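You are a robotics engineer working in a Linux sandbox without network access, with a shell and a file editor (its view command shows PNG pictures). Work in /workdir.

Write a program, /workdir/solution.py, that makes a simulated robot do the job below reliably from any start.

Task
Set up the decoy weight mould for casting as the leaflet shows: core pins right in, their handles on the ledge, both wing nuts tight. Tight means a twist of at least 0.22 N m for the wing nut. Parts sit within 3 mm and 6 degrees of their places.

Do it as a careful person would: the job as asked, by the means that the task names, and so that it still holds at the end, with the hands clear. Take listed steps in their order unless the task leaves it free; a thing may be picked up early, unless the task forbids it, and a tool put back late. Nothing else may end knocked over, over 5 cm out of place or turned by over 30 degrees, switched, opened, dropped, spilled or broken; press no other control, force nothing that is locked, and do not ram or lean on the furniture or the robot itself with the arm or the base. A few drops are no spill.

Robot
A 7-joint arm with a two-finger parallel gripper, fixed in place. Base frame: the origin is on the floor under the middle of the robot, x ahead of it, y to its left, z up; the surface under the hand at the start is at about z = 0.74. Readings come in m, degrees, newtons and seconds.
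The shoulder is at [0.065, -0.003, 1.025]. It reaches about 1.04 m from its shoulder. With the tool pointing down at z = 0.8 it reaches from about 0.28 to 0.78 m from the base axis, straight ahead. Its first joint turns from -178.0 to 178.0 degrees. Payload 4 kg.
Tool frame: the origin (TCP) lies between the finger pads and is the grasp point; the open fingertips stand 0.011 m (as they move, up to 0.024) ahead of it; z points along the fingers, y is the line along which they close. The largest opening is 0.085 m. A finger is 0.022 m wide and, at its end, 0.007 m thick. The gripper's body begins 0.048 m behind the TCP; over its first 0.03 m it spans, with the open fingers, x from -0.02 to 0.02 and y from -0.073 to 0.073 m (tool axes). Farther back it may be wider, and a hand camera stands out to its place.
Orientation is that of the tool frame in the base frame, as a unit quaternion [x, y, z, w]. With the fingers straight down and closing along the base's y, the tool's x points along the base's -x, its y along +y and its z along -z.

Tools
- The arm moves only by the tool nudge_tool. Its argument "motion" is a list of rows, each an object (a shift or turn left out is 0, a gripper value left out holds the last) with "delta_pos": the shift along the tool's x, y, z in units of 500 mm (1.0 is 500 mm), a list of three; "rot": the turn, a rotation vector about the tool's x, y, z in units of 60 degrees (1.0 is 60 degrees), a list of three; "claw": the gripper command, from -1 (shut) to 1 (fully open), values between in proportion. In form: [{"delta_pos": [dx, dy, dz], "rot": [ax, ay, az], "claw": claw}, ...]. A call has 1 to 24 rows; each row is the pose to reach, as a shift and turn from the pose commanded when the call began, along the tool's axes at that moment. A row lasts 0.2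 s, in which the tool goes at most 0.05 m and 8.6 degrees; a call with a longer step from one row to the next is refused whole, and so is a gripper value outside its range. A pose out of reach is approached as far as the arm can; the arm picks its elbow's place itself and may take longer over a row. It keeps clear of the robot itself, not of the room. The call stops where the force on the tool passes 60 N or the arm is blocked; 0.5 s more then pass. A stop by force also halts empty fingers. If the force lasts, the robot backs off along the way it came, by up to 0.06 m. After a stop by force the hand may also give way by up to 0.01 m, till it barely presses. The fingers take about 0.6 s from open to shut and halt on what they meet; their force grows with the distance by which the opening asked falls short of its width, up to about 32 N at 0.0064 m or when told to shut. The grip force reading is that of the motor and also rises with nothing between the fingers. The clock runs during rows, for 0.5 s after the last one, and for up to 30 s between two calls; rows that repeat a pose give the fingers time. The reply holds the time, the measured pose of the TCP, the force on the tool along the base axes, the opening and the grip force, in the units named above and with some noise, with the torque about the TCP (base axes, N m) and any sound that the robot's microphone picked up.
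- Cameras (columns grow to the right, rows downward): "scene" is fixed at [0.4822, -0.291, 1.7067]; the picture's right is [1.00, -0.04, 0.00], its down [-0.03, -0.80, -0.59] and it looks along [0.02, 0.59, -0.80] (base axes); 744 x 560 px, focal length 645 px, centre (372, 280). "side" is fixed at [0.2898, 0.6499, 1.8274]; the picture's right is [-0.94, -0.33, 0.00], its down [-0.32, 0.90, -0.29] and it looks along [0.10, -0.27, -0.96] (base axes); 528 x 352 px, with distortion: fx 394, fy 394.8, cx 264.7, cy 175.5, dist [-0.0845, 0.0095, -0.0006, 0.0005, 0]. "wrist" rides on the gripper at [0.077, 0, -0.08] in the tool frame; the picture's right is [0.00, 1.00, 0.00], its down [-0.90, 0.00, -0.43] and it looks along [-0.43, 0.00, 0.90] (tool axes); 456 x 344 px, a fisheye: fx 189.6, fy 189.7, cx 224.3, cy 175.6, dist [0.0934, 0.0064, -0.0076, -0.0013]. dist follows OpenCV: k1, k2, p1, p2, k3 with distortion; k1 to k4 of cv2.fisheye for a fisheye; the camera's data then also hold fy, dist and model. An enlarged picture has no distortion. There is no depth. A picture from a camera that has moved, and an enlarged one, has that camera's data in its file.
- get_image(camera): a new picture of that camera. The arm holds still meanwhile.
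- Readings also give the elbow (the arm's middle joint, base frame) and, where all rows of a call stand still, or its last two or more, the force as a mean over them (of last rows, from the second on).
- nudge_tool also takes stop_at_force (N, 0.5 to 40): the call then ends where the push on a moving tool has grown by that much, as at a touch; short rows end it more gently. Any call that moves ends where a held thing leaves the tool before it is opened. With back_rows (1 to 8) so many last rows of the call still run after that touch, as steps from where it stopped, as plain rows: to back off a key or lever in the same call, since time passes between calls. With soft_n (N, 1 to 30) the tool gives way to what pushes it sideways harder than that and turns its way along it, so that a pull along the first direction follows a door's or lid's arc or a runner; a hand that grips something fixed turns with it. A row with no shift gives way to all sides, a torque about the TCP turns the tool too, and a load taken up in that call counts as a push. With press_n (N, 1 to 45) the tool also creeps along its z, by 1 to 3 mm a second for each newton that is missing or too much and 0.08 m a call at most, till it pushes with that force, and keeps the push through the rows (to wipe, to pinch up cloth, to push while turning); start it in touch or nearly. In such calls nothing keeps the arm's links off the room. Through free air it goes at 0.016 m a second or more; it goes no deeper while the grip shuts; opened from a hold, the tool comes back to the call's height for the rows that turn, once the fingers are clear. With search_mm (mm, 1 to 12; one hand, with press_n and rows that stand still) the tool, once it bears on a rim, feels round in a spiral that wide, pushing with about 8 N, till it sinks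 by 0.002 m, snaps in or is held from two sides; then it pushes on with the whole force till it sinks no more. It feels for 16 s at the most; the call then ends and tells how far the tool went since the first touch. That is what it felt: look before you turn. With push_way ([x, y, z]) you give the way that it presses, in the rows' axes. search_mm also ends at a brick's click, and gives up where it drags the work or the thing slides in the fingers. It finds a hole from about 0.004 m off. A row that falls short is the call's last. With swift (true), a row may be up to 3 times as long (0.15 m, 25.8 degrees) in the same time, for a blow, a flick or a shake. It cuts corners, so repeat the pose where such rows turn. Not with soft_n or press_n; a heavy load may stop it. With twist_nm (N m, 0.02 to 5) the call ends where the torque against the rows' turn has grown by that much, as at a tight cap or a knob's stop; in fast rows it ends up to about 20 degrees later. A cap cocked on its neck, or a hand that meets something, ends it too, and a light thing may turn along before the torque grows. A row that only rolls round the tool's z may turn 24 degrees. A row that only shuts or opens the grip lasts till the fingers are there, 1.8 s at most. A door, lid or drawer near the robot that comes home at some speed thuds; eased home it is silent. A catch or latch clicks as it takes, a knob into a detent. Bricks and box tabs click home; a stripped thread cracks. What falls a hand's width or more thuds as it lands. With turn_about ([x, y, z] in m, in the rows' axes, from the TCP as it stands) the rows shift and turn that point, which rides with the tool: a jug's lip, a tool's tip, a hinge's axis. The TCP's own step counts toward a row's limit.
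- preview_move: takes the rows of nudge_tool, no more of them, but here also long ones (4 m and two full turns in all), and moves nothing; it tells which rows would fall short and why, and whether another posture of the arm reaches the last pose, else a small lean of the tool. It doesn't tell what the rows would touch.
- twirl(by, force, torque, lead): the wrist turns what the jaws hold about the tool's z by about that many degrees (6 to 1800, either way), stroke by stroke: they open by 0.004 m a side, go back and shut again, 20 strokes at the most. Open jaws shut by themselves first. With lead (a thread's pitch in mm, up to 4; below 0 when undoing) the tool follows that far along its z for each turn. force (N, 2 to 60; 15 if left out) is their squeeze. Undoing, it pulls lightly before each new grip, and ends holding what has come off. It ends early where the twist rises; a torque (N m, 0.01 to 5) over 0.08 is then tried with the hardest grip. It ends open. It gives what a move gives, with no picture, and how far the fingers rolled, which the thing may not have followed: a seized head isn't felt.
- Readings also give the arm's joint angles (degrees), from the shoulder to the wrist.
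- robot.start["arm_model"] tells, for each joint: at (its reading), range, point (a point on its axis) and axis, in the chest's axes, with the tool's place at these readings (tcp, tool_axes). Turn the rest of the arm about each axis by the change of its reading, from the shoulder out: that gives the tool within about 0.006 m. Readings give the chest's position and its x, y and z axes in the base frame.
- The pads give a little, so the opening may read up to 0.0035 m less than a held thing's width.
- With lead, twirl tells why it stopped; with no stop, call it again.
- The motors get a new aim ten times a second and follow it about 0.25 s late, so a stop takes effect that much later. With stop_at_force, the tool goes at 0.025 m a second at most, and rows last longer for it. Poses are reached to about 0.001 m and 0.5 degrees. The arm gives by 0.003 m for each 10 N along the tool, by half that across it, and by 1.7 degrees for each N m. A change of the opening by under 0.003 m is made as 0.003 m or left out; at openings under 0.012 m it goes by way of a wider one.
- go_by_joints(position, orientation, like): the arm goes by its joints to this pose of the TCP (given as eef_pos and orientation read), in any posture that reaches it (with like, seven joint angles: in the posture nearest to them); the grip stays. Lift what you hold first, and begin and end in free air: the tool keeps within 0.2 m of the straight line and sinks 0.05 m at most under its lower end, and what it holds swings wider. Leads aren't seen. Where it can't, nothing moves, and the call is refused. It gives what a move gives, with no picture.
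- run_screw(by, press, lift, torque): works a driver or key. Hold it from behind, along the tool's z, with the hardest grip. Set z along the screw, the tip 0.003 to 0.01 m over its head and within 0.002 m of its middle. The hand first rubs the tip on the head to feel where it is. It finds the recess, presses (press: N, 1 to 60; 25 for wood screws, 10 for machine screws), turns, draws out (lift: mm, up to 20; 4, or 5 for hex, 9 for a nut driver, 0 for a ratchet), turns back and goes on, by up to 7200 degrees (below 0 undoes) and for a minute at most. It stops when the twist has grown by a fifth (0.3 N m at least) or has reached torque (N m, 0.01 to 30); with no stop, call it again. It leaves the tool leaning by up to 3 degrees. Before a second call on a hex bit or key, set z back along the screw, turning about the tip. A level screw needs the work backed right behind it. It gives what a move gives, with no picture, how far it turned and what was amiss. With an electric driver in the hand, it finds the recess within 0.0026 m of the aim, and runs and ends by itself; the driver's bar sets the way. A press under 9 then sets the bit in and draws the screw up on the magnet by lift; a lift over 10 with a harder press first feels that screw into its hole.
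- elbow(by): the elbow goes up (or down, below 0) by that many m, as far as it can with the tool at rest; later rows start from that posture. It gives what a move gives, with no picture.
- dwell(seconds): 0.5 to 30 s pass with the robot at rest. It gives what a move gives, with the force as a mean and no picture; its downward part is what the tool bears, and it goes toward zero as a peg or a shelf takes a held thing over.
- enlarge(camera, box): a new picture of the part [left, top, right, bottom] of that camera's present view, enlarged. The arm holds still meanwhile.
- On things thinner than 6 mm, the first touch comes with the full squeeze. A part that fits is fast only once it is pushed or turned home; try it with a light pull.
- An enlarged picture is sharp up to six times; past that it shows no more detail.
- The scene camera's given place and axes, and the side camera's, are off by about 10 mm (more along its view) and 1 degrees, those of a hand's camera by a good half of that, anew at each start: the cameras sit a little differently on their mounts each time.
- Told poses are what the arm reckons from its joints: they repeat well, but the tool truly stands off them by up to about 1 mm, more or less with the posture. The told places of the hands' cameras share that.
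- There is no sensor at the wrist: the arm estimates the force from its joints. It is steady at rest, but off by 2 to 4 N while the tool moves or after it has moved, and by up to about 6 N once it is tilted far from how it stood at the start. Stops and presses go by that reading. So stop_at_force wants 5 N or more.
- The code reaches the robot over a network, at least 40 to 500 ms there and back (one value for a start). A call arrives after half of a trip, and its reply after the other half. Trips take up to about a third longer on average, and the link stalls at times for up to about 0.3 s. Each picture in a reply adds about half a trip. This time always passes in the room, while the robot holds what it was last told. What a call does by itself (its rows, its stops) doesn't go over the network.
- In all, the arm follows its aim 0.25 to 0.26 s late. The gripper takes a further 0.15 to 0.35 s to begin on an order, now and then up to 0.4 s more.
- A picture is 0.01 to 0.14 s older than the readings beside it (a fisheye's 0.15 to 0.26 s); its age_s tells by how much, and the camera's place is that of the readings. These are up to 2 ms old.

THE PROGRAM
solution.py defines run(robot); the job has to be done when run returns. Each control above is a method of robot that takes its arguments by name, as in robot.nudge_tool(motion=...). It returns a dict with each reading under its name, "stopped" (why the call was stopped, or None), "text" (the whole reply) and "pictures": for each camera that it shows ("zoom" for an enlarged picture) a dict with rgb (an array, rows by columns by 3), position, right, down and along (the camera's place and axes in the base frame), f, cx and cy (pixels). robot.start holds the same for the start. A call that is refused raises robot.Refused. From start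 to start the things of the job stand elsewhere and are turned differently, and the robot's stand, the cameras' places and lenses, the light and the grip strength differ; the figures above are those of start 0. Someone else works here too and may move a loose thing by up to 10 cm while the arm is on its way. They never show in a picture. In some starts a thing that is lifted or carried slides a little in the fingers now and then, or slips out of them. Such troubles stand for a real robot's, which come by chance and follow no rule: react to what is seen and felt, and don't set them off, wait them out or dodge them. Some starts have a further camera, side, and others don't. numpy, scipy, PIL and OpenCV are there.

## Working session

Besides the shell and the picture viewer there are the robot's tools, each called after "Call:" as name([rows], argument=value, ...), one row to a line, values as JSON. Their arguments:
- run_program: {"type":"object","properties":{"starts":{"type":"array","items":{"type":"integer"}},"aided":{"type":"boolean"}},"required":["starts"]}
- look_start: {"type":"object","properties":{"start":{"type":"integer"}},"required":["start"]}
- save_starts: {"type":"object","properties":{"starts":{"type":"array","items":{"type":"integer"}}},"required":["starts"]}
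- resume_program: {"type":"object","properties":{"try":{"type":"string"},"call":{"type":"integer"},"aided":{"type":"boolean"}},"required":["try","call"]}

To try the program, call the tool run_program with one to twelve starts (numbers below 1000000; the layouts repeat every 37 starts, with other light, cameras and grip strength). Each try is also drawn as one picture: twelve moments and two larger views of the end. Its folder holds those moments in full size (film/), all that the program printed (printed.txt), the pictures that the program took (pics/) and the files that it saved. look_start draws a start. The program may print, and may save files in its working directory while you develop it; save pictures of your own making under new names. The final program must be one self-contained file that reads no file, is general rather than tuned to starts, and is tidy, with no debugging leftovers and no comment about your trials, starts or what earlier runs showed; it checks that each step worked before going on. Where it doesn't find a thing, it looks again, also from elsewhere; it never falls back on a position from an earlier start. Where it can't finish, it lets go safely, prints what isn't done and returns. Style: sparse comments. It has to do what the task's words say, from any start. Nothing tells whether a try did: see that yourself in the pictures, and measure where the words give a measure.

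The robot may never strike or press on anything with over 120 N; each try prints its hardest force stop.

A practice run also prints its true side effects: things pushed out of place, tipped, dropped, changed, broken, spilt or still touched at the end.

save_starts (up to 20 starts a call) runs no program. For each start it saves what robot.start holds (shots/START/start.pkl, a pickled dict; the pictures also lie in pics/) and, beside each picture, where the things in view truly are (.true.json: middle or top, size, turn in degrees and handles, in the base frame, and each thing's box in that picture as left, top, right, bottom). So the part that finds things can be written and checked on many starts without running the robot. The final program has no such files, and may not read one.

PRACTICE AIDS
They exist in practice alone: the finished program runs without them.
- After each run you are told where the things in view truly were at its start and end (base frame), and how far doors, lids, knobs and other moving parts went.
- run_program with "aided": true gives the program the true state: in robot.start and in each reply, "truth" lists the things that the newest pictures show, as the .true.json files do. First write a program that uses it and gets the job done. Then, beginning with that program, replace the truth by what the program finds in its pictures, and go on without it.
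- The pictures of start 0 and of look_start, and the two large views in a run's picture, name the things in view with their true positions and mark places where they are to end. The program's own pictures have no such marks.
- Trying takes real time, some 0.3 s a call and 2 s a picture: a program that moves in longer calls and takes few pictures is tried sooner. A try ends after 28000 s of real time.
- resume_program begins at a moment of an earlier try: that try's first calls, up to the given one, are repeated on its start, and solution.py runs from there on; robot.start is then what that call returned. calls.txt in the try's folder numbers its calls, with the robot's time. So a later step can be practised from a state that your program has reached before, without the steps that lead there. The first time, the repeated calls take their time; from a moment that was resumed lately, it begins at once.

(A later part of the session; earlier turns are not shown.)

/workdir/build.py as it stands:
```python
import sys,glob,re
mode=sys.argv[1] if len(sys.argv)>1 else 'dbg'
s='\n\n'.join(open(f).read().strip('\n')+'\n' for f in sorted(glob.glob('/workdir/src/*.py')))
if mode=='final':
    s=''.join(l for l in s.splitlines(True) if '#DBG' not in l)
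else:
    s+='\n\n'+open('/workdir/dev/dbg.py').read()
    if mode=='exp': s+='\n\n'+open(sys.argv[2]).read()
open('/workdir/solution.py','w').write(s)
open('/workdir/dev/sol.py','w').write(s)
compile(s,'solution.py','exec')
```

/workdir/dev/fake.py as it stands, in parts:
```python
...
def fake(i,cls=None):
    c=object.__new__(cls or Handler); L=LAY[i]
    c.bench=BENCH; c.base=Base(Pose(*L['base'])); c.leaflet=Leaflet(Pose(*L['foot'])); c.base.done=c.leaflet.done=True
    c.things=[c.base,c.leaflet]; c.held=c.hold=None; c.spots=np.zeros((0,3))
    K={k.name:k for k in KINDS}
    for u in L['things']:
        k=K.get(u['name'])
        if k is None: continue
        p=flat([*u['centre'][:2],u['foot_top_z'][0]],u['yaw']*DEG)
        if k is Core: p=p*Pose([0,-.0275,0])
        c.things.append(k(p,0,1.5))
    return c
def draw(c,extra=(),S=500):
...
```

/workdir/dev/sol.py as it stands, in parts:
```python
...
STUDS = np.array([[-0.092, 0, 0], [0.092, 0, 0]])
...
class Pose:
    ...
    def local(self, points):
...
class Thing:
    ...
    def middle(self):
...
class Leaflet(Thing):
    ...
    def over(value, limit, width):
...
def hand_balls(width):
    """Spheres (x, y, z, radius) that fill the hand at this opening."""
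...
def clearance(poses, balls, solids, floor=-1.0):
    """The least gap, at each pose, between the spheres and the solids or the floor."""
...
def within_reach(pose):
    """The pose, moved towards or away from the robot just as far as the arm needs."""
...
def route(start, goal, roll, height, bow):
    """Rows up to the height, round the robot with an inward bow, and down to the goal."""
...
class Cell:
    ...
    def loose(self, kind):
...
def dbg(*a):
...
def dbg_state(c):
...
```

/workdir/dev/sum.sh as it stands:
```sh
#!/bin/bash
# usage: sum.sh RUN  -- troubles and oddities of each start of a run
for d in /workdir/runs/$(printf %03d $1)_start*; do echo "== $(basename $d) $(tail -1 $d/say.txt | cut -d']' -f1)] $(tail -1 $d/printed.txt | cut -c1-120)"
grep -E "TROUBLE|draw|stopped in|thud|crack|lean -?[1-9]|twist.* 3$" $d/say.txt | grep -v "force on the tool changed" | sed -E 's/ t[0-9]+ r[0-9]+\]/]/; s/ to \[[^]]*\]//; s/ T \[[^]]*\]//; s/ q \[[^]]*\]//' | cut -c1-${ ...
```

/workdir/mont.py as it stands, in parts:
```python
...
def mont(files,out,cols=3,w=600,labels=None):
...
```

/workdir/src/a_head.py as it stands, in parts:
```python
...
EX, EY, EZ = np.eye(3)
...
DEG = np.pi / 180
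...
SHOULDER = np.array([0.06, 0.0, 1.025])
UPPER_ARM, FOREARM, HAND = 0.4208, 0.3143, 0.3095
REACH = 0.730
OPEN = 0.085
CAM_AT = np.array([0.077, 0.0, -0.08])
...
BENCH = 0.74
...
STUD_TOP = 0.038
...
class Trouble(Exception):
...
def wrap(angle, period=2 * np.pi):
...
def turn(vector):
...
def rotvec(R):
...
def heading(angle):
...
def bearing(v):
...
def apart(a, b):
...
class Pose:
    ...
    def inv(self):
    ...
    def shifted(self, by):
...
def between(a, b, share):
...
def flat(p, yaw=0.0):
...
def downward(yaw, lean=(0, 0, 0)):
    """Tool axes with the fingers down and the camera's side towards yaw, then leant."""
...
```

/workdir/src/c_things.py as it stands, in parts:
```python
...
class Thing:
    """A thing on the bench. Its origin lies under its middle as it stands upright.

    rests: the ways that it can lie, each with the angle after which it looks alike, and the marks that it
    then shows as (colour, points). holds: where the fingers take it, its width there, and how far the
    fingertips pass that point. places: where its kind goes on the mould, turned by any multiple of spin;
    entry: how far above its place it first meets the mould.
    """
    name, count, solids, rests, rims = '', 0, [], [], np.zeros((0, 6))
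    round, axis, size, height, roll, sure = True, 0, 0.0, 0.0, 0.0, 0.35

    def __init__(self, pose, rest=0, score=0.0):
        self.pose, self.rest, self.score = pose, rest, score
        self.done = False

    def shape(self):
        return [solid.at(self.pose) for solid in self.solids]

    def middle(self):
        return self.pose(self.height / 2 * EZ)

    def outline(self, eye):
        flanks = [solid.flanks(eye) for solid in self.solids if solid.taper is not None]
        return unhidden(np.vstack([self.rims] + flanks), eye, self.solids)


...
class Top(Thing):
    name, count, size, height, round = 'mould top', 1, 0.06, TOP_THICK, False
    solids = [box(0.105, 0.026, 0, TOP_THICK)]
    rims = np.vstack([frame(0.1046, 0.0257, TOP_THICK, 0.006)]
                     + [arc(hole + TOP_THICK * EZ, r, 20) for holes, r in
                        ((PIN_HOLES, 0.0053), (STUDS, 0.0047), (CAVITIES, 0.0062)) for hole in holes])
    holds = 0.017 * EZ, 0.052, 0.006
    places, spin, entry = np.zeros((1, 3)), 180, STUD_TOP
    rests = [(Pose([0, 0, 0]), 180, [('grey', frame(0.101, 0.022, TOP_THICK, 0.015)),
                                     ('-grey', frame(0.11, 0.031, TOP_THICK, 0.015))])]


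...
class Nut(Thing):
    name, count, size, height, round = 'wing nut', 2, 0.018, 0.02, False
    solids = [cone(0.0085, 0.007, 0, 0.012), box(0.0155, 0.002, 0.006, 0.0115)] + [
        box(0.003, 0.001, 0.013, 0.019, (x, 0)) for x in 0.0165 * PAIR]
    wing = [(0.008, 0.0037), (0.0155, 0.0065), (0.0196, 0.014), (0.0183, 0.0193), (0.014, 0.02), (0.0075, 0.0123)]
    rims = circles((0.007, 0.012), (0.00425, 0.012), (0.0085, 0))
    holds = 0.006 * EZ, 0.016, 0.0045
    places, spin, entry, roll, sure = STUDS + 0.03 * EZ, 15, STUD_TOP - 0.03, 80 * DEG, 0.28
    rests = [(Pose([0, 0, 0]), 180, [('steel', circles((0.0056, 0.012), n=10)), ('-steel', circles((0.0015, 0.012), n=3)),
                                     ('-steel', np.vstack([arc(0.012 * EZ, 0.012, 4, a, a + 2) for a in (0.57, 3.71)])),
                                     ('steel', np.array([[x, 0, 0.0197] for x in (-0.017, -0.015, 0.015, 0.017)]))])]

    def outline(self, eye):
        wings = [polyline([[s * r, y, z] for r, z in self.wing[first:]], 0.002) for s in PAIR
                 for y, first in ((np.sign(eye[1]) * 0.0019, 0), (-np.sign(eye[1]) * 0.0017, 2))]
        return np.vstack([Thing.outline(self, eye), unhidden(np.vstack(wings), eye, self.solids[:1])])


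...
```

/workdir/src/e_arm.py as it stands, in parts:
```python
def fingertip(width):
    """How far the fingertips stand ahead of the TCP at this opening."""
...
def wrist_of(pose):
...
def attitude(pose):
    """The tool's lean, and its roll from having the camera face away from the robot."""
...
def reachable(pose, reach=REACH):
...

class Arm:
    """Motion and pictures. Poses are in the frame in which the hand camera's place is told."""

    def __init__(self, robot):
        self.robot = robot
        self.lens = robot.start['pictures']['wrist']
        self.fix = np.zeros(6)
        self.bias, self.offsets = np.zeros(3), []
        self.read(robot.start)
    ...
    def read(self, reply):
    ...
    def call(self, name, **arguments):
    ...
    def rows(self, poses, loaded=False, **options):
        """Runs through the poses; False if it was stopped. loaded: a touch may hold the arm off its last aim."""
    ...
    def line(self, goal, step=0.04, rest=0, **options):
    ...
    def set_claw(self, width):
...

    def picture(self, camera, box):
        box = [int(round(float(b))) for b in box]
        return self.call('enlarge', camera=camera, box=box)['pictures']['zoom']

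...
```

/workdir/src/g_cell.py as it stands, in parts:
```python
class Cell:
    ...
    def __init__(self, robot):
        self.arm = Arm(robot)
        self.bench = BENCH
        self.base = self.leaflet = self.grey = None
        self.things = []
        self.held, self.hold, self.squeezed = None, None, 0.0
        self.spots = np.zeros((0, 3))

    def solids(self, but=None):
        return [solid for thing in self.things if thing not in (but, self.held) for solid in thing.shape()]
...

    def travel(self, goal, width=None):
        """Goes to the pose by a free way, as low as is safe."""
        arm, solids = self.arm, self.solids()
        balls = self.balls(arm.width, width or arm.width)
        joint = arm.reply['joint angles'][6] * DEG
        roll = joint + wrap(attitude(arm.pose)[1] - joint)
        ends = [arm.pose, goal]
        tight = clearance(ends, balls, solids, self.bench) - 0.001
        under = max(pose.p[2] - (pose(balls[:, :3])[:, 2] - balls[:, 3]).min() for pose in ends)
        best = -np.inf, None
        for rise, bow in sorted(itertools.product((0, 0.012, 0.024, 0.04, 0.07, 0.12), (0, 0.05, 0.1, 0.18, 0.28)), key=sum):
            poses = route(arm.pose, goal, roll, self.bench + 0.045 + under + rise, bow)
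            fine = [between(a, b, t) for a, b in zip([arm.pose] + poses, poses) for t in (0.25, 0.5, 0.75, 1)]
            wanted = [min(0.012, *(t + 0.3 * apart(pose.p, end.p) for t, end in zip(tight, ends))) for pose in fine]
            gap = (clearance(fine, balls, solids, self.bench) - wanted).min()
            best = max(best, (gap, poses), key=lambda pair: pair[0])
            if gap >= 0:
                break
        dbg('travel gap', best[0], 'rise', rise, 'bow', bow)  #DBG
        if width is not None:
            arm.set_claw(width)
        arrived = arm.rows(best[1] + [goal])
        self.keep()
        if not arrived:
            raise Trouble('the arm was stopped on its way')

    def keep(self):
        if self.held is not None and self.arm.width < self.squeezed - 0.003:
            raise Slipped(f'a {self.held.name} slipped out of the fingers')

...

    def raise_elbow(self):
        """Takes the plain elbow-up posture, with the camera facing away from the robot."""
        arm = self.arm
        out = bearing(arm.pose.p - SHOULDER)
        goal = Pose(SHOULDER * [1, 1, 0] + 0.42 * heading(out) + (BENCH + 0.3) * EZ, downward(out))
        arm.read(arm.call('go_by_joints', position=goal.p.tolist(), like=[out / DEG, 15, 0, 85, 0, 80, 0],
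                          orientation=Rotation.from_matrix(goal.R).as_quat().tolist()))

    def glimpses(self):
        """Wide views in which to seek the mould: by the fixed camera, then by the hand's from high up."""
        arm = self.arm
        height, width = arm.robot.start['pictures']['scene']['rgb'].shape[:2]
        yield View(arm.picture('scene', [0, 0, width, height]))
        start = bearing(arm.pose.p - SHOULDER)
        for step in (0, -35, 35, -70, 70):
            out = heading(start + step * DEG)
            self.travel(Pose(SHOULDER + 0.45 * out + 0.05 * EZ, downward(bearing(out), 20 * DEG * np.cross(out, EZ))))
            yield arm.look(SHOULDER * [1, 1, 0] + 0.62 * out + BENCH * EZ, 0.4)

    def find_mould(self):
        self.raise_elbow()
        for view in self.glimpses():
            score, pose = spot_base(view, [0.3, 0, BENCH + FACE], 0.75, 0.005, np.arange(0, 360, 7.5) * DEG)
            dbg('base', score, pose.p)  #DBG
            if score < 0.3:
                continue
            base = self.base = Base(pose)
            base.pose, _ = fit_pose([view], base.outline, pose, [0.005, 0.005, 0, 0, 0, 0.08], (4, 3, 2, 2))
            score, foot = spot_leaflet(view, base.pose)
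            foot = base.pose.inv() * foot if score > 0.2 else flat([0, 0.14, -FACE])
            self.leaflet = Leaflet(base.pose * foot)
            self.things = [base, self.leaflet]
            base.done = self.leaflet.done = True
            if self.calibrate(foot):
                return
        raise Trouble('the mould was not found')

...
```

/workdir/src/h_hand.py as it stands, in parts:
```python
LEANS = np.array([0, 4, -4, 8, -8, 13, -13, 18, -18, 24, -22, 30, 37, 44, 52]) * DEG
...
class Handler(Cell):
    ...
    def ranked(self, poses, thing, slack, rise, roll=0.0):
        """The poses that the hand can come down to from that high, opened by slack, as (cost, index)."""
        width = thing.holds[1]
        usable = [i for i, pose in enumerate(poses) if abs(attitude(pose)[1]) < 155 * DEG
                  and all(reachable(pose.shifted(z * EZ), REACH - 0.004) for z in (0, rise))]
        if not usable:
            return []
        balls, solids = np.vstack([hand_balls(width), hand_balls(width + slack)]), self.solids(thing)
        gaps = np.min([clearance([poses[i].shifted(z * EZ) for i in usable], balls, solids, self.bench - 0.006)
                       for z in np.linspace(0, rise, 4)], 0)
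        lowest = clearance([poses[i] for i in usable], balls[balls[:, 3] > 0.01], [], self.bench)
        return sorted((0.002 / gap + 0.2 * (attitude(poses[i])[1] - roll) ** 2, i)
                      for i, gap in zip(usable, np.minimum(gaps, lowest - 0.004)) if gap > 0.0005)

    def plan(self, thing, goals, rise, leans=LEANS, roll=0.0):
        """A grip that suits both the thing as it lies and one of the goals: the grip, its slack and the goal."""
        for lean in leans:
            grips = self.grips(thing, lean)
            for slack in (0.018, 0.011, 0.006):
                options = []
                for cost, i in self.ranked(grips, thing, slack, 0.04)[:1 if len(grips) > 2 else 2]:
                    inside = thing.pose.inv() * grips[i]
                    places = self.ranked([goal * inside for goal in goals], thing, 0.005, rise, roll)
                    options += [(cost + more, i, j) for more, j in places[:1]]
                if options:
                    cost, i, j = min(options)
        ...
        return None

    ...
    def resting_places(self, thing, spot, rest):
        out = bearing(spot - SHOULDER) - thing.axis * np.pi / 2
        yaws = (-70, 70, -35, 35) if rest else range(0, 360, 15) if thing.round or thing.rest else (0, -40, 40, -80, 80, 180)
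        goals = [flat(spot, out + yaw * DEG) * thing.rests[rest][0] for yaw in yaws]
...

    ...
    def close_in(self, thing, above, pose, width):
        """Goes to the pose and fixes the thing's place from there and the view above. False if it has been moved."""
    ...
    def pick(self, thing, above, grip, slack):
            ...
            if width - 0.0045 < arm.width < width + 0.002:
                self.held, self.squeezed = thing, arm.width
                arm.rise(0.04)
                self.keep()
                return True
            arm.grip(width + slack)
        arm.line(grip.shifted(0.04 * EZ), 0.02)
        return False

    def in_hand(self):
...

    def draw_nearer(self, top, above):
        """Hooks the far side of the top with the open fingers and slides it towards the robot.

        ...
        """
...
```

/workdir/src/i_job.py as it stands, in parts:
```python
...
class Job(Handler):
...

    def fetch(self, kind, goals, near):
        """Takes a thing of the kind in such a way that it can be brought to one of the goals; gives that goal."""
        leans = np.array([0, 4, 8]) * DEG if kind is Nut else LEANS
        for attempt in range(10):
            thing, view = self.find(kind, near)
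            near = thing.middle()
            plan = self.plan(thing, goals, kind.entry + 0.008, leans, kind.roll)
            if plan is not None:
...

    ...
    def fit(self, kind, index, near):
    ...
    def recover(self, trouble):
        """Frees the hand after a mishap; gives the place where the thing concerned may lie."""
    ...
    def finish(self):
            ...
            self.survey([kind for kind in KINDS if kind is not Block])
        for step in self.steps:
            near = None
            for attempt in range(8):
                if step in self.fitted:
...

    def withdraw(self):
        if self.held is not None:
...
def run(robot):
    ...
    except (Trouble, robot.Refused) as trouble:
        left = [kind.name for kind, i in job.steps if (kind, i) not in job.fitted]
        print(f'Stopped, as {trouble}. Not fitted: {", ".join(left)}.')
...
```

```bash
cd /workdir && cp -r src /tmp/src_bak2 && python3 - <<'E'
import re
def sub(f,a,b,n=1):
    s=open(f).read(); assert a in s,(f,a); open(f,'w').write(s.replace(a,b,n))
sub('src/e_arm.py','''class Arm:''','''def strain(pose):
    """The mean arm of the loads on the shoulder while the hand bears the mould top."""
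    return 0.545 * apart(wrist_of(pose), SHOULDER) + 0.455 * apart(pose.p, SHOULDER)


class Arm:''')
sub('src/a_head.py','REACH = 0.730\n','REACH, STRAIN = 0.730, 0.742\n')
sub('src/e_arm.py','''    def picture(self''','''    def is_at(self, pose):
        return np.linalg.norm(self.pose.p - pose.p) < 0.006 and np.linalg.norm(rotvec(self.pose.R @ pose.R.T)) < 3 * DEG

    def plain_posture(self):
        """Draws back into free air and takes the elbow-up posture, with the camera facing away from the robot."""
        out = bearing(self.pose.p - SHOULDER)
        goal = Pose(SHOULDER * [1, 1, 0] + 0.42 * heading(out) + (BENCH + 0.3) * EZ, downward(out))
        if self.pose.p[2] < BENCH + 0.2:
            self.line(within_reach(self.pose.shifted(0.08 * EZ)), 0.03)
            self.line(Pose(goal.p, self.pose.R))
        self.read(self.call('go_by_joints', position=goal.p.tolist(), like=[out / DEG, 15, 0, 85, 0, 80, 0],
                            orientation=Rotation.from_matrix(goal.R).as_quat().tolist()))
        self.aim = self.pose
        dbg('plain posture', np.array(self.reply['joint angles']))  #DBG

    def mend_posture(self):
        """Brings back an elbow that has swung aside, or a wrist that has flipped over."""
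        if abs(self.reply['joint angles'][2]) > 25:
            self.read(self.call('elbow', by=0.3))
            dbg('elbow', np.array(self.reply['joint angles']))  #DBG
        if abs(self.reply['joint angles'][2]) > 60 or self.reply['joint angles'][5] < 0:
            self.plain_posture()

    def picture(self''')
s=open('src/g_cell.py').read()
a=s.index('    def raise_elbow'); b=s.index('    def glimpses')
s=s[:a]+s[b:]
s=s.replace('self.raise_elbow()','self.arm.plain_posture()')
a=s.index('    def travel'); b=s.index('    def keep')
s=s[:a]+'''    def way(self, goal, width):
        """Rows to the pose by a free way, as low as is safe."""
        arm, solids = self.arm, self.solids()
        balls = self.balls(arm.width, width or arm.width)
        joint = arm.reply['joint angles'][6] * DEG
        roll = joint + wrap(attitude(arm.pose)[1] - joint)
        ends = [arm.pose, goal]
        tight = clearance(ends, balls, solids, self.bench) - 0.001
        under = max(pose.p[2] - (pose(balls[:, :3])[:, 2] - balls[:, 3]).min() for pose in ends)
        best = -np.inf, None
        for rise, bow in sorted(itertools.product((0, 0.012, 0.024, 0.04, 0.07, 0.12), (0, 0.05, 0.1, 0.18, 0.28)), key=sum):
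            poses = route(arm.pose, goal, roll, self.bench + 0.045 + under + rise, bow)
            fine = [between(a, b, t) for a, b in zip([arm.pose] + poses, poses) for t in (0.25, 0.5, 0.75, 1)]
            wanted = [min(0.012, *(t + 0.3 * apart(pose.p, end.p) for t, end in zip(tight, ends))) for pose in fine]
            gap = (clearance(fine, balls, solids, self.bench) - wanted).min()
            best = max(best, (gap, poses), key=lambda pair: pair[0])
            if gap >= 0:
                break
        dbg('travel gap', best[0], 'rise', rise, 'bow', bow)  #DBG
        return best[1] + [goal]

    def travel(self, goal, width=None):
        arm = self.arm
        arm.mend_posture()
        for attempt in range(2):
            poses = self.way(goal, width)
            if width is not None:
                arm.set_claw(width)
            arm.rows(poses)
            self.keep()
            if arm.is_at(goal):
                return
            if arm.stopped:
                break
            arm.plain_posture()
        raise Trouble('the arm was stopped on its way')

'''+s[b:]
s=s.replace("        self.spots = np.zeros((0, 3))\n","        self.spots = np.zeros((0, 3))\n        self.most_strain = STRAIN\n",1)
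open('src/g_cell.py','w').write(s)

sub('src/h_hand.py','''                  and all(reachable(pose.shifted(z * EZ), REACH - 0.004) for z in (0, rise))]''','''                  and all(reachable(pose.shifted(z * EZ), REACH - 0.004) for z in (0, rise))
                  and not (isinstance(thing, Top) and strain(pose) > self.most_strain)]''')
sub('src/h_hand.py','(0, -40, 40, -80, 80, 180)','(0, -40, 40, -80, 80)')
sub('src/h_hand.py','''    def plan(self, thing, goals, rise, leans=LEANS, roll=0.0):''','''    def plan(self, thing, goals, rise, roll=0.0):''')
sub('src/h_hand.py','''        for lean in leans:
            grips = self.grips(thing, lean)''','''        for lean in LEANS[LEANS <= (np.pi if thing.rest else thing.most_lean)]:
            grips = self.grips(thing, lean)''')
sub('src/i_job.py','''        leans = np.array([0, 4, 8]) * DEG if kind is Nut else LEANS
        for attempt in range(10):''','''        for attempt in range(8):''')
sub('src/i_job.py','kind.entry + 0.008, leans, kind.roll)','kind.entry + 0.008, kind.roll)')
sub('src/c_things.py',"round, axis, size, height, roll, sure = True, 0, 0.0, 0.0, 0.0, 0.35","round, axis, size, height, roll, sure, most_lean = True, 0, 0.0, 0.0, 0.0, 0.35, np.pi")
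sub('src/c_things.py',"places, spin, entry = np.zeros((1, 3)), 180, STUD_TOP","places, spin, entry, most_lean = np.zeros((1, 3)), 180, STUD_TOP, 25 * DEG")
sub('src/h_hand.py','''                self.held, self.squeezed = thing, arm.width
                arm.rise(0.04)
                self.keep()
                return True
''','''                self.held, self.squeezed = thing, arm.width
                arm.rise(0.04)
                self.keep()
                if arm.pose.p[2] > grip.p[2] + 0.03:
                    return True
                self.held, self.most_strain = None, self.most_strain - 0.01
                arm.line(grip, 0.006)
''')
s=open('src/h_hand.py').read()
a=s.index('    def draw_nearer')
s=s[:a]+'''    def slides(self, top, hooked):
        """Ways to slide the top, hooked by its far side or held by its near end, as lists of its pose and the tool's."""
        outward = top.pose.R[:, int(hooked)]
        start = flat(top.pose.p, bearing(outward * (outward @ (top.pose.p - SHOULDER))))

        def tool(pose, lean):
            R = downward(0) @ turn(lean * EY)
            tip = [0.026 + 0.014 * np.tan(lean), 0, 0.008] if hooked else [-0.075, 0, 0.006]
            return pose * Pose(tip - R @ [-0.011, 0, fingertip(0.08 if hooked else 0.052)], R)

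        def least(pose, leans):
            return next((a for a in leans if reachable(tool(pose, a).shifted([0.012, 0, 0.05] @ pose.R.T), REACH - 0.004)), None)

        first = least(start, np.arange(8, 60, 2) * DEG)
        for curve, aside in itertools.product((0, 4, -4, 8, -8), (0,) if hooked else (0, 0.6, -0.6)):
            pose, lean, path = start, first, []
            while lean is not None and len(path) < 23:
                path.append((pose * start.inv() * top.pose, tool(pose, lean)))
                pose = pose * flat(-0.01 * heading(aside), 0.01 * curve)
                lean = least(pose, [max(lean - 2 * DEG * hooked, 8 * DEG), lean])
            yield path

    def draw_nearer(self, top, above):
        """Slides the top to where it can be lifted. Gives the thing that is in the way, if any, and that way."""
        def awkward(pose):
            grips = [(lean, grip) for lean in np.arange(0, 25, 6) * DEG for grip in self.grips(Top(pose), lean)]
            return min(lean + 30 * max(np.linalg.norm(wrist_of(grip) - SHOULDER) - 0.71, strain(grip) - self.most_strain + 0.015, 0)
                       for lean, grip in grips)

        arm, options = self.arm, []
        for hooked, width in ((False, 0.07), (True, 0.08)):
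            for path in filter(None, self.slides(top, hooked)):
                poses, tools = zip(*path)
                gaps = {thing: np.minimum(clearance(poses, top.solids[0].balls(), thing.shape()) + 0.01 * (np.arange(len(path)) < 2),
                                          clearance(tools, hand_balls(width), thing.shape()))
                        for thing in self.things if thing is not top}
                for n in range(3, len(path) + 1, 2):
                    blocker = min(gaps, key=lambda thing: gaps[thing][:n].min())
                    blocked = gaps[blocker][:n].min() < 0.008
                    if blocked and (blocker.done or isinstance(blocker, Block)):
                        break
                    cost = awkward(poses[n - 1]) + 0.015 * n + blocked + 0.1 * hooked
                    options.append((cost, poses[:n], tools[:n], hooked, width, blocker if blocked else None))
        if not options:
            raise Trouble('the mould top is out of reach')
        cost, poses, tools, hooked, width, blocker = min(options, key=lambda option: option[0])
        dbg('draw', cost, len(poses), 'hooked', hooked, blocker and blocker.name)  #DBG
        if blocker is not None:
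            return blocker, [pose.p for pose in poses]
        behind = tools[0].shifted(0.012 * hooked * heading(bearing(tools[0].R[:, 0])))
        if self.close_in(top, above, behind.shifted(0.05 * EZ), width):
            fix = top.pose * poses[0].inv()
            if arm.line(fix * behind, 0.006, stop_at_force=8):
                arm.grip(width if hooked else 0)
                arm.rows([fix * tool for tool in tools], stop_at_force=25)
                top.pose = arm.pose * tools[-1].inv() * poses[-1]
                arm.grip(width)
                arm.line(arm.pose.shifted(0.006 * hooked * heading(bearing(arm.pose.R[:, 0]))), loaded=True)
            arm.rise(0.05, 0.02, loaded=True)
        return None, []
'''
open('src/h_hand.py','w').write(s)
sub('dev/fake.py',"c.spots=np.zeros((0,3))","c.spots=np.zeros((0,3)); c.most_strain=STRAIN")
E
python3 build.py; cat dev/t_plan.py | head -40
```

```text
from fake import *
import time
for i in range(20):
    c=fake(i,Job); out=[]; t0=time.time()
    for kind in (Pin,Core,Top,Collar,Nut,Cup):
        for j in range(kind.count):
            goals=[c.base.pose*flat(kind.places[j],a*DEG) for a in range(0,360,kind.spin)]
            L=c.loose(kind)
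            if not L: out.append('?'); t=kind(goals[0]); t.done=True; c.things.append(t); continue
            t=min(L,key=lambda t:apart(t.middle(),goals[0].p))
            p=c.plan(t,goals,kind.entry+.008,np.array([0,4,8])*DEG if kind is Nut else LEANS,kind.roll)
            if p is None: out.append(kind.__name__+':NONE(r%.2f)'%apart(t.middle(),SHOULDER)); t.pose=goals[0]
            else:
                l=(t.pose.inv()*p[0]).R[2,0]; out.append('%d%s'%(round(np.arcsin(l)/DEG),{.018:'',.011:'s',.006:'ss'}[p[1]])); t.pose=p[2]
            t.done=True
        out.append('|')
    print(i,' '.join(out),'%.1fs'%(time.time()-t0))
```

```bash
cd /workdir && python3 - <<'E'
def sub(f,a,b,n=1):
    s=open(f).read(); assert a in s,(f,a); open(f,'w').write(s.replace(a,b,n))
sub('src/h_hand.py','def plan(self, thing, goals, rise, roll=0.0):','def plan(self, thing, goals, rise, roll=0.0, most_lean=np.pi):')
sub('src/h_hand.py','LEANS[LEANS <= (np.pi if thing.rest else thing.most_lean)]','LEANS[np.abs(LEANS) <= most_lean]')
sub('src/i_job.py','kind.entry + 0.008, kind.roll)','kind.entry + 0.008, kind.roll, kind.most_lean)')
sub('src/c_things.py',"places, spin, entry, roll, sure = STUDS + 0.03 * EZ, 15, STUD_TOP - 0.03, 80 * DEG, 0.28","places, spin, entry, roll, sure, most_lean = STUDS + 0.03 * EZ, 15, STUD_TOP - 0.03, 80 * DEG, 0.28, 9 * DEG")
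E
python3 build.py; cat > dev/t_draw.py <<'E'
from fake import *
import time
class Stop(Exception): pass
ims=[]
for i in range(20):
    c=fake(i,Job)
    c.things=[t for t in c.things if not isinstance(t,(Pin,Core))]
    if not c.loose(Top): continue
    t=c.loose(Top)[0]; M=c.base.pose; goals=[M*flat([0,0,0],a*DEG) for a in (0,180)]
    out=[]; t0=time.time(); track=[]
    for k in range(4):
        plan=c.plan(t,goals,.046,0,Top.most_lean)
        if plan: out.append('lean %.0f strain %.3f/%.3f'%(np.linalg.norm(attitude(plan[0])[0])/DEG,strain(plan[0]),strain(plan[2]*t.pose.inv()*plan[0]))); break
        got={}
        def close_in(*a):
            import inspect; f=inspect.currentframe().f_back.f_locals; got.update(f); return False
        c.close_in=close_in; c.arm=None
        b,way=c.draw_nearer(t,None)
        if b: out.append('blocker '+b.name); c.things.remove(b); continue
        out.append('%s n%d lean %.0f>%.0f'%('hook' if got['hooked'] else 'grip',len(got['poses']),*[np.linalg.norm(attitude(got['tools'][j])[0])/DEG for j in (0,-1)]))
        track+=list(got['poses'][::4])+[got['poses'][-1]]; t.pose=got['poses'][-1]
    print(i,out,'%.1fs'%(time.time()-t0))
    if track: ims.append((i,draw(c,track)))
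mont.mont([a[1][150:650,200:] for a in ims],'/workdir/m1.png',4,400,labels=[str(a[0]) for a in ims])
E
cd dev && python3 t_draw.py
```

```text
0 ['hook n11 lean 24>8', 'lean 0 strain 0.695/0.598'] 0.1s
1 ['grip n5 lean 18>18', 'lean 4 strain 0.721/0.633'] 0.2s
2 ['lean 13 strain 0.734/0.490'] 0.0s
3 ['grip n11 lean 12>12', 'lean 0 strain 0.705/0.618'] 0.3s
4 ['grip n15 lean 14>14', 'lean 0 strain 0.708/0.551'] 0.3s
5 ['lean 0 strain 0.664/0.566'] 0.0s
6 ['lean 0 strain 0.571/0.565'] 0.0s
7 ['hook n7 lean 18>8', 'lean 0 strain 0.705/0.553'] 0.1s
8 ['blocker wing nut', 'hook n15 lean 50>24', 'lean 24 strain 0.735/0.577'] 0.2s
9 ['grip n19 lean 26>26', 'lean 8 strain 0.731/0.699'] 0.3s
10 ['lean 0 strain 0.712/0.592'] 0.0s
11 ['lean 24 strain 0.739/0.542'] 0.0s
12 ['lean 18 strain 0.739/0.640'] 0.0s
13 ['hook n15 lean 58>30', 'lean 18 strain 0.736/0.672'] 0.1s
14 ['hook n9 lean 26>12', 'lean 4 strain 0.718/0.558'] 0.1s
15 ['hook n11 lean 32>14', 'lean 8 strain 0.721/0.509'] 0.1s
16 ['lean 0 strain 0.533/0.654'] 0.0s
17 ['lean 8 strain 0.729/0.586'] 0.0s
18 ['lean 4 strain 0.714/0.462'] 0.0s
19 ['grip n15 lean 16>16', 'lean 0 strain 0.705/0.583'] 0.3s
```

View /workdir/m1.png

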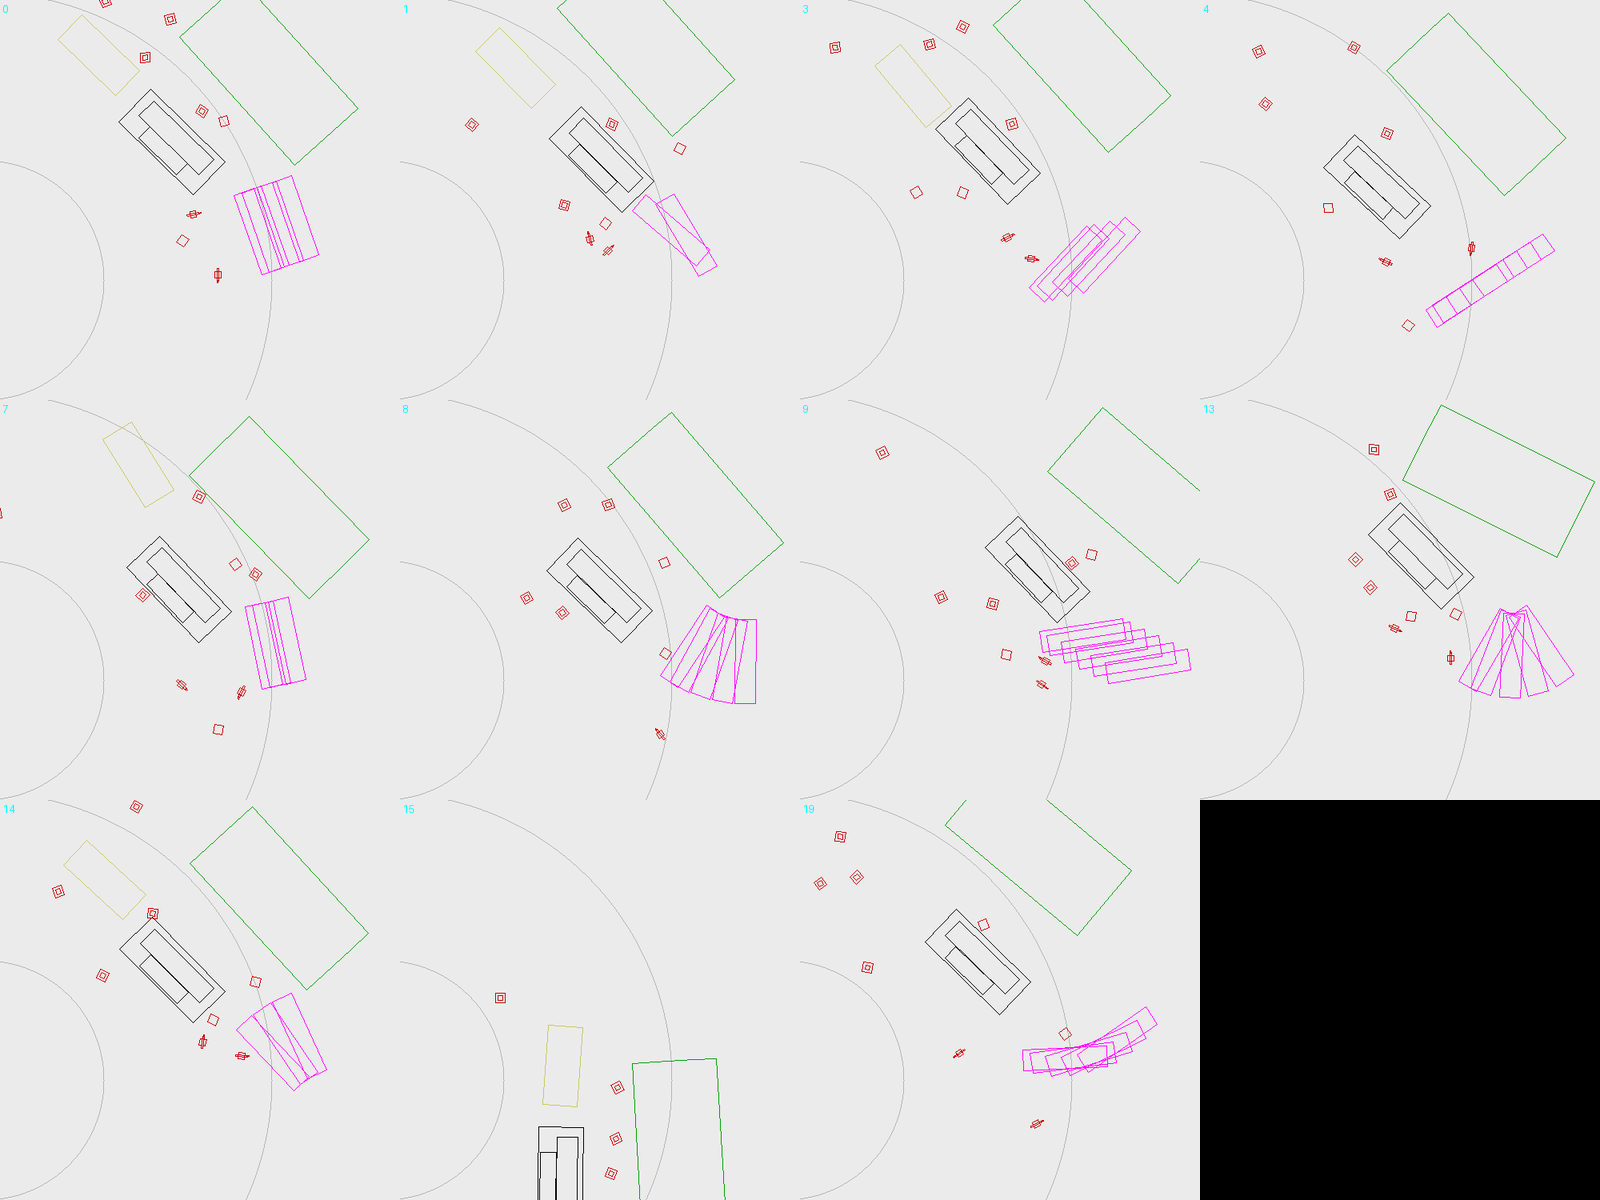

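```bash
cd /workdir && python3 - <<'E'
def sub(f,a,b,n=1):
    s=open(f).read(); assert a in s,(f,a); open(f,'w').write(s.replace(a,b,n))
sub('src/h_hand.py','''                gaps = {thing: np.minimum(clearance(poses, top.solids[0].balls(), thing.shape()) + 0.01 * (np.arange(len(path)) < 2),
                                          clearance(tools, hand_balls(width), thing.shape()))
                        for thing in self.things if thing is not top}
                for n in range(3, len(path) + 1, 2):
                    blocker = min(gaps, key=lambda thing: gaps[thing][:n].min())
                    blocked = gaps[blocker][:n].min() < 0.008
                    if blocked and (blocker.done or isinstance(blocker, Block)):
                        break
                    cost = awkward(poses[n - 1]) + 0.015 * n + blocked + 0.1 * hooked
''','''                gaps = {thing: np.minimum(clearance(poses, top.solids[0].balls(), thing.shape()),
                                          clearance(tools, hand_balls(width), thing.shape()))
                        for thing in self.things if thing is not top}
                for n in range(3, len(path) + 1, 2):
                    blocker = min(gaps, key=lambda thing: gaps[thing][1:n].min())
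                    gap = gaps[blocker][1:n].min()
                    blocked = gap < min(0.01, max(gaps[blocker][0], 0.003))
                    if blocked and (blocker.done or isinstance(blocker, Block)):
                        break
                    cost = awkward(poses[n - 1]) + 0.015 * n + blocked + 0.1 * hooked + 0.002 / max(gap, 0.01)
''')
s=open('src/i_job.py').read()
a=s.index('        for step in self.steps:\n            near = None'); b=s.index('    def withdraw')
s=s[:a]+'''        near, troubles = None, 0
        while self.to_do():
            dbg_state(self)  #DBG
            try:
                self.fit(*self.to_do()[0], near)
                near = None
            except Trouble as trouble:
                dbg('TROUBLE', trouble)  #DBG
                dbg_state(self)  #DBG
                troubles += 1
                if troubles > 3:
                    raise
                near = self.recover(trouble)

'''+s[b:]
s=s.replace('''    def fetch(''','''    def to_do(self):
        return [step for step in self.steps if step not in self.fitted]

    def fetch(''',1)
s=s.replace("for kind, i in job.steps if (kind, i) not in job.fitted]","for kind, i in job.to_do()]")
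open('src/i_job.py','w').write(s)
E
python3 build.py; cd dev; python3 t_draw.py | grep -E "hook|grip|block"; python3 - <<'E'
from fake import *
P=[]
for i in range(20):
    c=fake(i)
    for t in c.things:
        if not t.done: P.append((t.name,*c.base.pose.local(t.middle())[:2],apart(t.middle(),SHOULDER)))
for n in sorted(set(p[0] for p in P)):
    A=np.array([p[1:] for p in P if p[0]==n]); print(n,len(A),np.round(A.min(0),2),np.round(A.max(0),2))
E
```

```text
0 ['hook n11 lean 24>8', 'lean 0 strain 0.700/0.598'] 0.1s
1 ['hook n7 lean 20>8', 'lean 0 strain 0.706/0.636'] 0.2s
3 ['grip n13 lean 12>12', 'lean 0 strain 0.694/0.618'] 0.3s
4 ['grip n15 lean 14>14', 'lean 0 strain 0.708/0.551'] 0.3s
7 ['hook n7 lean 18>8', 'lean 0 strain 0.705/0.553'] 0.1s
8 ['blocker wing nut', 'blocker brass collar', 'hook n21 lean 50>10', 'lean 0 strain 0.706/0.598'] 0.3s
9 ['grip n23 lean 26>26', 'lean 8 strain 0.736/0.699'] 0.2s
13 ['hook n15 lean 58>30', 'lean 18 strain 0.736/0.672'] 0.1s
14 ['hook n9 lean 26>12', 'lean 4 strain 0.718/0.558'] 0.1s
15 ['hook n11 lean 32>14', 'lean 8 strain 0.721/0.509'] 0.1s
19 ['grip n17 lean 16>16', 'lean 0 strain 0.702/0.583'] 0.2s
brass collar 40 [-0.08 -0.22  0.37] [0.45 0.15 0.83]
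core pin 80 [-0.51 -0.24  0.26] [ 0.01 -0.03  0.66]
guide pin 40 [-0.47 -0.13  0.37] [-0.01  0.12  0.73]
mould top 20 [ 0.04 -0.14  0.53] [0.41 0.11 0.91]
pin block 10 [-0.32 -0.04  0.45] [-0.24  0.13  0.66]
pouring cup 80 [-0.5  -0.24  0.29] [0.19 0.21 0.81]
wing nut 40 [ 0.03 -0.24  0.35] [0.41 0.03 0.73]
```

Call:
run_program(starts=[0,9,13,8], aided=true)

```text
start 0: the program ran to its end; ended at 578 s after 263 calls; force stops 0; side effects: none; picture: runs/019_start0/film.png
truly, at the start (base frame, m): guide pin middle [0.296, 0.581, 0.76], turned -44.0 degrees; guide pin middle [0.368, 0.511, 0.76], turned -44.0 degrees; core pin middle [0.169, 0.59, 0.748], turned 38.0 degrees; pouring cup middle [0.463, 0.556, 0.755], turned 3.0 degrees; core pin middle [0.227, 0.51, 0.748], turned 173.0 degrees; pouring cup middle [0.526, 0.652, 0.755], turned -75.0 degrees; core pin middle [0.271, 0.417, 0.748], turned 137.0 degrees; pouring cup middle [0.605, 0.422, 0.755], turned -33.0 degrees; core pin middle [0.312, 0.344, 0.748], turned -45.0 degrees; pouring cup middle [0.363, 0.696, 0.755], turned -158.0 degrees; mould top middle [0.839, 0.153, 0.751], turned 109.0 degrees; brass collar middle [0.66, 0.397, 0.744], turned -163.0 degrees; brass collar middle [0.557, 0.098, 0.744], turned -126.0 degrees; wing nut middle [0.583, 0.164, 0.75], turned -171.0 degrees; wing nut middle [0.645, 0.013, 0.75], turned 89.0 degrees; pin block middle [0.347, 0.562, 0.746], turned -44.0 degrees
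truly, at the end (base frame, m): guide pin middle [0.577, 0.294, 0.766], turned -89.0 degrees; guide pin middle [0.498, 0.413, 0.766], turned -67.0 degrees; core pin middle [0.169, 0.59, 0.748], turned 38.0 degrees; pouring cup middle [0.463, 0.556, 0.755], turned 3.0 degrees; core pin middle [0.442, 0.259, 0.748], turned -53.0 degrees; pouring cup middle [0.526, 0.652, 0.755], turned -75.0 degrees; core pin middle [0.515, 0.352, 0.776], turned -45.0 degrees; pouring cup middle [0.605, 0.422, 0.755], turned -33.0 degrees; core pin middle [0.491, 0.375, 0.766], turned -45.0 degrees; pouring cup middle [0.363, 0.696, 0.755], turned -158.0 degrees; mould top middle [0.839, 0.153, 0.751], turned 109.0 degrees; brass collar middle [0.66, 0.397, 0.744], turned -163.0 degrees; brass collar middle [0.557, 0.098, 0.744], turned -126.0 degrees; wing nut middle [0.583, 0.164, 0.75], turned -171.0 degrees; wing nut middle [0.645, 0.013, 0.75], turned 89.0 degrees; pin block middle [0.347, 0.562, 0.746], turned -44.0 degrees
Stopped, as the arm was stopped on its way. Not fitted: core pin, core pin, core pin, mould top, brass collar, brass collar, wing nut, wing nut, pouring cup, pouring cup, pouring cup, pouring cup.

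start 9: the program ran to its end; ended at 6795 s after 3086 calls; force stops 0; side effects: none; picture: runs/019_start9/film.png
truly, at the start (base frame, m): guide pin middle [0.509, 0.533, 0.76], turned -60.0 degrees; guide pin middle [0.559, 0.446, 0.76], turned -60.0 degrees; core pin middle [0.252, 0.419, 0.748], turned -160.0 degrees; pouring cup middle [0.453, 0.207, 0.755], turned 112.0 degrees; core pin middle [0.354, 0.394, 0.748], turned -73.0 degrees; pouring cup middle [0.306, 0.568, 0.755], turned 30.0 degrees; core pin middle [0.413, 0.364, 0.748], turned -41.0 degrees; pouring cup middle [0.78, 0.292, 0.755], turned -141.0 degrees; core pin middle [0.455, 0.287, 0.748], turned -28.0 degrees; pouring cup middle [0.582, 0.19, 0.755], turned 79.0 degrees; mould top middle [0.97, 0.034, 0.751], turned -171.0 degrees; brass collar middle [0.829, 0.313, 0.744], turned -13.0 degrees; brass collar middle [0.616, 0.063, 0.744], turned -103.0 degrees; wing nut middle [0.704, -0.011, 0.75], turned 144.0 degrees; wing nut middle [0.714, 0.047, 0.75], turned -32.0 degrees
truly, at the end (base frame, m): guide pin middle [0.736, 0.478, 0.745], turned -131.0 degrees; guide pin middle [0.64, 0.343, 0.766], turned -75.0 degrees; core pin middle [0.252, 0.419, 0.748], turned -160.0 degrees; pouring cup middle [0.453, 0.207, 0.755], turned 112.0 degrees; core pin middle [0.354, 0.394, 0.748], turned -73.0 degrees; pouring cup middle [0.306, 0.568, 0.755], turned 30.0 degrees; core pin middle [0.413, 0.364, 0.748], turned -41.0 degrees; pouring cup middle [0.817, 0.35, 0.752], turned 175.0 degrees; core pin middle [0.455, 0.287, 0.748], turned -28.0 degrees; pouring cup middle [0.582, 0.19, 0.755], turned 79.0 degrees; mould top middle [0.97, 0.034, 0.751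], turned -171.0 degrees; brass collar middle [0.829, 0.313, 0.744], turned -13.0 degrees; brass collar middle [0.616, 0.063, 0.744], turned -103.0 degrees; wing nut middle [0.704, -0.011, 0.75], turned 144.0 degrees; wing nut middle [0.714, 0.047, 0.75], turned -32.0 degrees
Stopped, as a guide pin was not found. Not fitted: guide pin, core pin, core pin, core pin, core pin, mould top, brass collar, brass collar, wing nut, wing nut, pouring cup, pouring cup, pouring cup, pouring cup.

start 13: the program ran to its end; ended at 917 s after 461 calls; force stops 0; side effects: none; picture: runs/019_start13/film.png
truly, at the start (base frame, m): guide pin middle [0.38, 0.537, 0.76], turned -34.0 degrees; guide pin middle [0.463, 0.481, 0.76], turned -34.0 degrees; core pin middle [0.276, 0.511, 0.748], turned 63.0 degrees; pouring cup middle [0.576, 0.464, 0.755], turned 18.0 degrees; core pin middle [0.3, 0.406, 0.748], turned -20.0 degrees; pouring cup middle [0.535, 0.576, 0.755], turned 179.0 degrees; core pin middle [0.364, 0.383, 0.748], turned -38.0 degrees; pouring cup middle [0.526, 0.231, 0.755], turned -47.0 degrees; core pin middle [0.421, 0.264, 0.748], turned -13.0 degrees; pouring cup middle [0.489, 0.301, 0.755], turned -42.0 degrees; mould top middle [0.954, 0.085, 0.751], turned -56.0 degrees; brass collar middle [0.74, 0.164, 0.744], turned 66.0 degrees; brass collar middle [0.628, 0.159, 0.744], turned 174.0 degrees; wing nut middle [0.587, 0.129, 0.75], turned 156.0 degrees; wing nut middle [0.727, 0.054, 0.75], turned -89.0 degrees
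truly, at the end (base frame, m): guide pin middle [0.683, 0.259, 0.766], turned -66.0 degrees; core pin middle [0.665, 0.272, 0.766], turned 135.0 degrees; pouring cup middle [0.609, 0.352, 0.794], turned 3.0 degrees; core pin middle [0.642, 0.295, 0.766], turned -45.0 degrees; pouring cup middle [0.655, 0.308, 0.794], turned 104.0 degrees; core pin middle [0.619, 0.317, 0.766], turned -45.0 degrees; pouring cup middle [0.677, 0.285, 0.794], turned -106.0 degrees; core pin middle [0.597, 0.34, 0.766], turned -45.0 degrees; pouring cup middle [0.632, 0.33, 0.794], turned -98.0 degrees; mould top middle [0.643, 0.319, 0.777], turned 135.0 degrees; brass collar middle [0.709, 0.254, 0.792], turned 65.0 degrees; brass collar middle [0.578, 0.384, 0.792], turned -168.0 degrees; wing nut middle [0.578, 0.383, 0.806], turned -50.0 degrees; wing nut middle [0.708, 0.253, 0.806], turned -63.0 degrees; decoy weight mould leaflet middle [0.834, 0.481, 0.873], turned -26.0 degrees; pin block middle [0.433, 0.527, 0.746], turned -34.0 degrees
The mould is set up.

start 8: the program ran to its end; ended at 949 s after 459 calls; force stops 0; side effects: none; picture: runs/019_start8/film.png
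truly, at the start (base frame, m): guide pin middle [0.369, 0.521, 0.76], turned -65.0 degrees; guide pin middle [0.662, 0.328, 0.756], turned -177.0 degrees; core pin middle [0.279, 0.412, 0.748], turned 97.0 degrees; pouring cup middle [0.506, 0.168, 0.755], turned -47.0 degrees; core pin middle [0.32, 0.339, 0.748], turned -56.0 degrees; pouring cup middle [0.511, 0.437, 0.751], turned -63.0 degrees; core pin middle [0.352, 0.298, 0.748], turned -42.0 degrees; pouring cup middle [0.417, 0.205, 0.755], turned 119.0 degrees; core pin middle [0.392, 0.266, 0.748], turned -42.0 degrees; pouring cup middle [0.621, 0.438, 0.755], turned -161.0 degrees; mould top middle [0.964, 0.046, 0.751], turned -91.0 degrees; brass collar middle [0.764, 0.066, 0.744], turned 146.0 degrees; brass collar middle [0.761, 0.293, 0.744], turned 22.0 degrees; wing nut middle [0.742, 0.014, 0.75], turned -120.0 degrees; wing nut middle [0.751, -0.136, 0.75], turned -52.0 degrees
truly, at the end (base frame, m): guide pin middle [0.683, 0.188, 0.766], turned -108.0 degrees; core pin middle [0.666, 0.202, 0.766], turned -45.0 degrees; pouring cup middle [0.61, 0.282, 0.794], turned -35.0 degrees; core pin middle [0.643, 0.224, 0.766], turned -45.0 degrees; pouring cup middle [0.678, 0.214, 0.794], turned -108.0 degrees; core pin middle [0.62, 0.247, 0.766], turned -45.0 degrees; pouring cup middle [0.656, 0.237, 0.794], turned 59.0 degrees; core pin middle [0.598, 0.27, 0.766], turned -45.0 degrees; pouring cup middle [0.633, 0.259, 0.794], turned 126.0 degrees; mould top middle [0.644, 0.248, 0.777], turned 135.0 degrees; brass collar middle [0.709, 0.183, 0.792], turned 147.0 degrees; brass collar middle [0.579, 0.313, 0.792], turned 21.0 degrees; wing nut middle [0.578, 0.313, 0.806], turned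 -69.0 degrees; wing nut middle [0.708, 0.183, 0.806], turned 83.0 degrees; decoy weight mould leaflet middle [0.855, 0.451, 0.873], turned -49.0 degrees; pin block middle [0.41, 0.485, 0.746], turned -65.0 degrees
The mould is set up.
```

```bash
cd /workdir && N=22 W=170 dev/sum.sh 19
```

```text
== 019_start0 [c263 t578 r507] Stopped, as the arm was stopped on its way. Not fitted: core pin, core pin, core pin, mould top, brass collar, brass col
[c116] rows 14  err [-75.7,33.3,24.9] [-0.3,-0.1,-26.] F [0.2,-0.7,0.8] w 0 stopped in row 8: the held thing left the tool 
[c116] TROUBLE a core pin slipped out of the fingers
[c119] plan core pin lean 18 slack 0.006 cost 3.137
[c137] TROUBLE a core pin is not seen in its place
[c235] TROUBLE the arm was stopped on its way
[c256] TROUBLE the arm was stopped on its way
== 019_start13 [c461 t917 r955] The mould is set up.
[c125] rows 23  err [-72.2,87.5,53.4] [0.3,0.1,26.9] F [0.4,1.8,-1.] w 0 stopped in row 15: the held thing left the tool 
[c125] TROUBLE a core pin slipped out of the fingers
[c132] plan core pin lean 37 slack 0.018 cost 3.105
[c165] draw 0.8271 15 hooked True None
[c176] plan mould top lean 24 slack 0.018 cost 1.065
[c308] twist 0.54 0.06083 high 0.0004475 stroke 11 3
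[c391] twist 0.5 0.065 high 0.0004537 stroke 11 3
[c429] plan pouring cup lean 8 slack 0.018 cost 0.5556
== 019_start8 [c459 t949 r978] The mould is set up.
[c136] draw 1.61 13 hooked True None
[c148] draw 0.4671 11 hooked False None
[c159] plan mould top lean 13 slack 0.018 cost 0.9641
[c176] plan brass collar lean 8 slack 0.018 cost 1.689
[c287] twist 0.42 0.0075 high 0.0004 stroke 11 3
[c374] twist 0.73 -0.008333 high 0.0003569 stroke 11 3
[c428] plan pouring cup lean -13 slack 0.018 cost 0.4803
== 019_start9 [c3086 t6795 r6968] Stopped, as a guide pin was not found. Not fitted: guide pin, core pin, core pin, core pin, core pin, mould top, brass c
[c61] rows 13  err [-63.8,135.9,11.6] [0.2,0.3,11.7] F [-0.7,1.6,-0.2] w 0 stopped in row 7: the held thing left the tool 
[c61] TROUBLE a guide pin slipped out of the fingers
[c1230] TROUBLE a guide pin was not found
[c2038] TROUBLE a guide pin was not found
[c3084] TROUBLE a guide pin was not found
```

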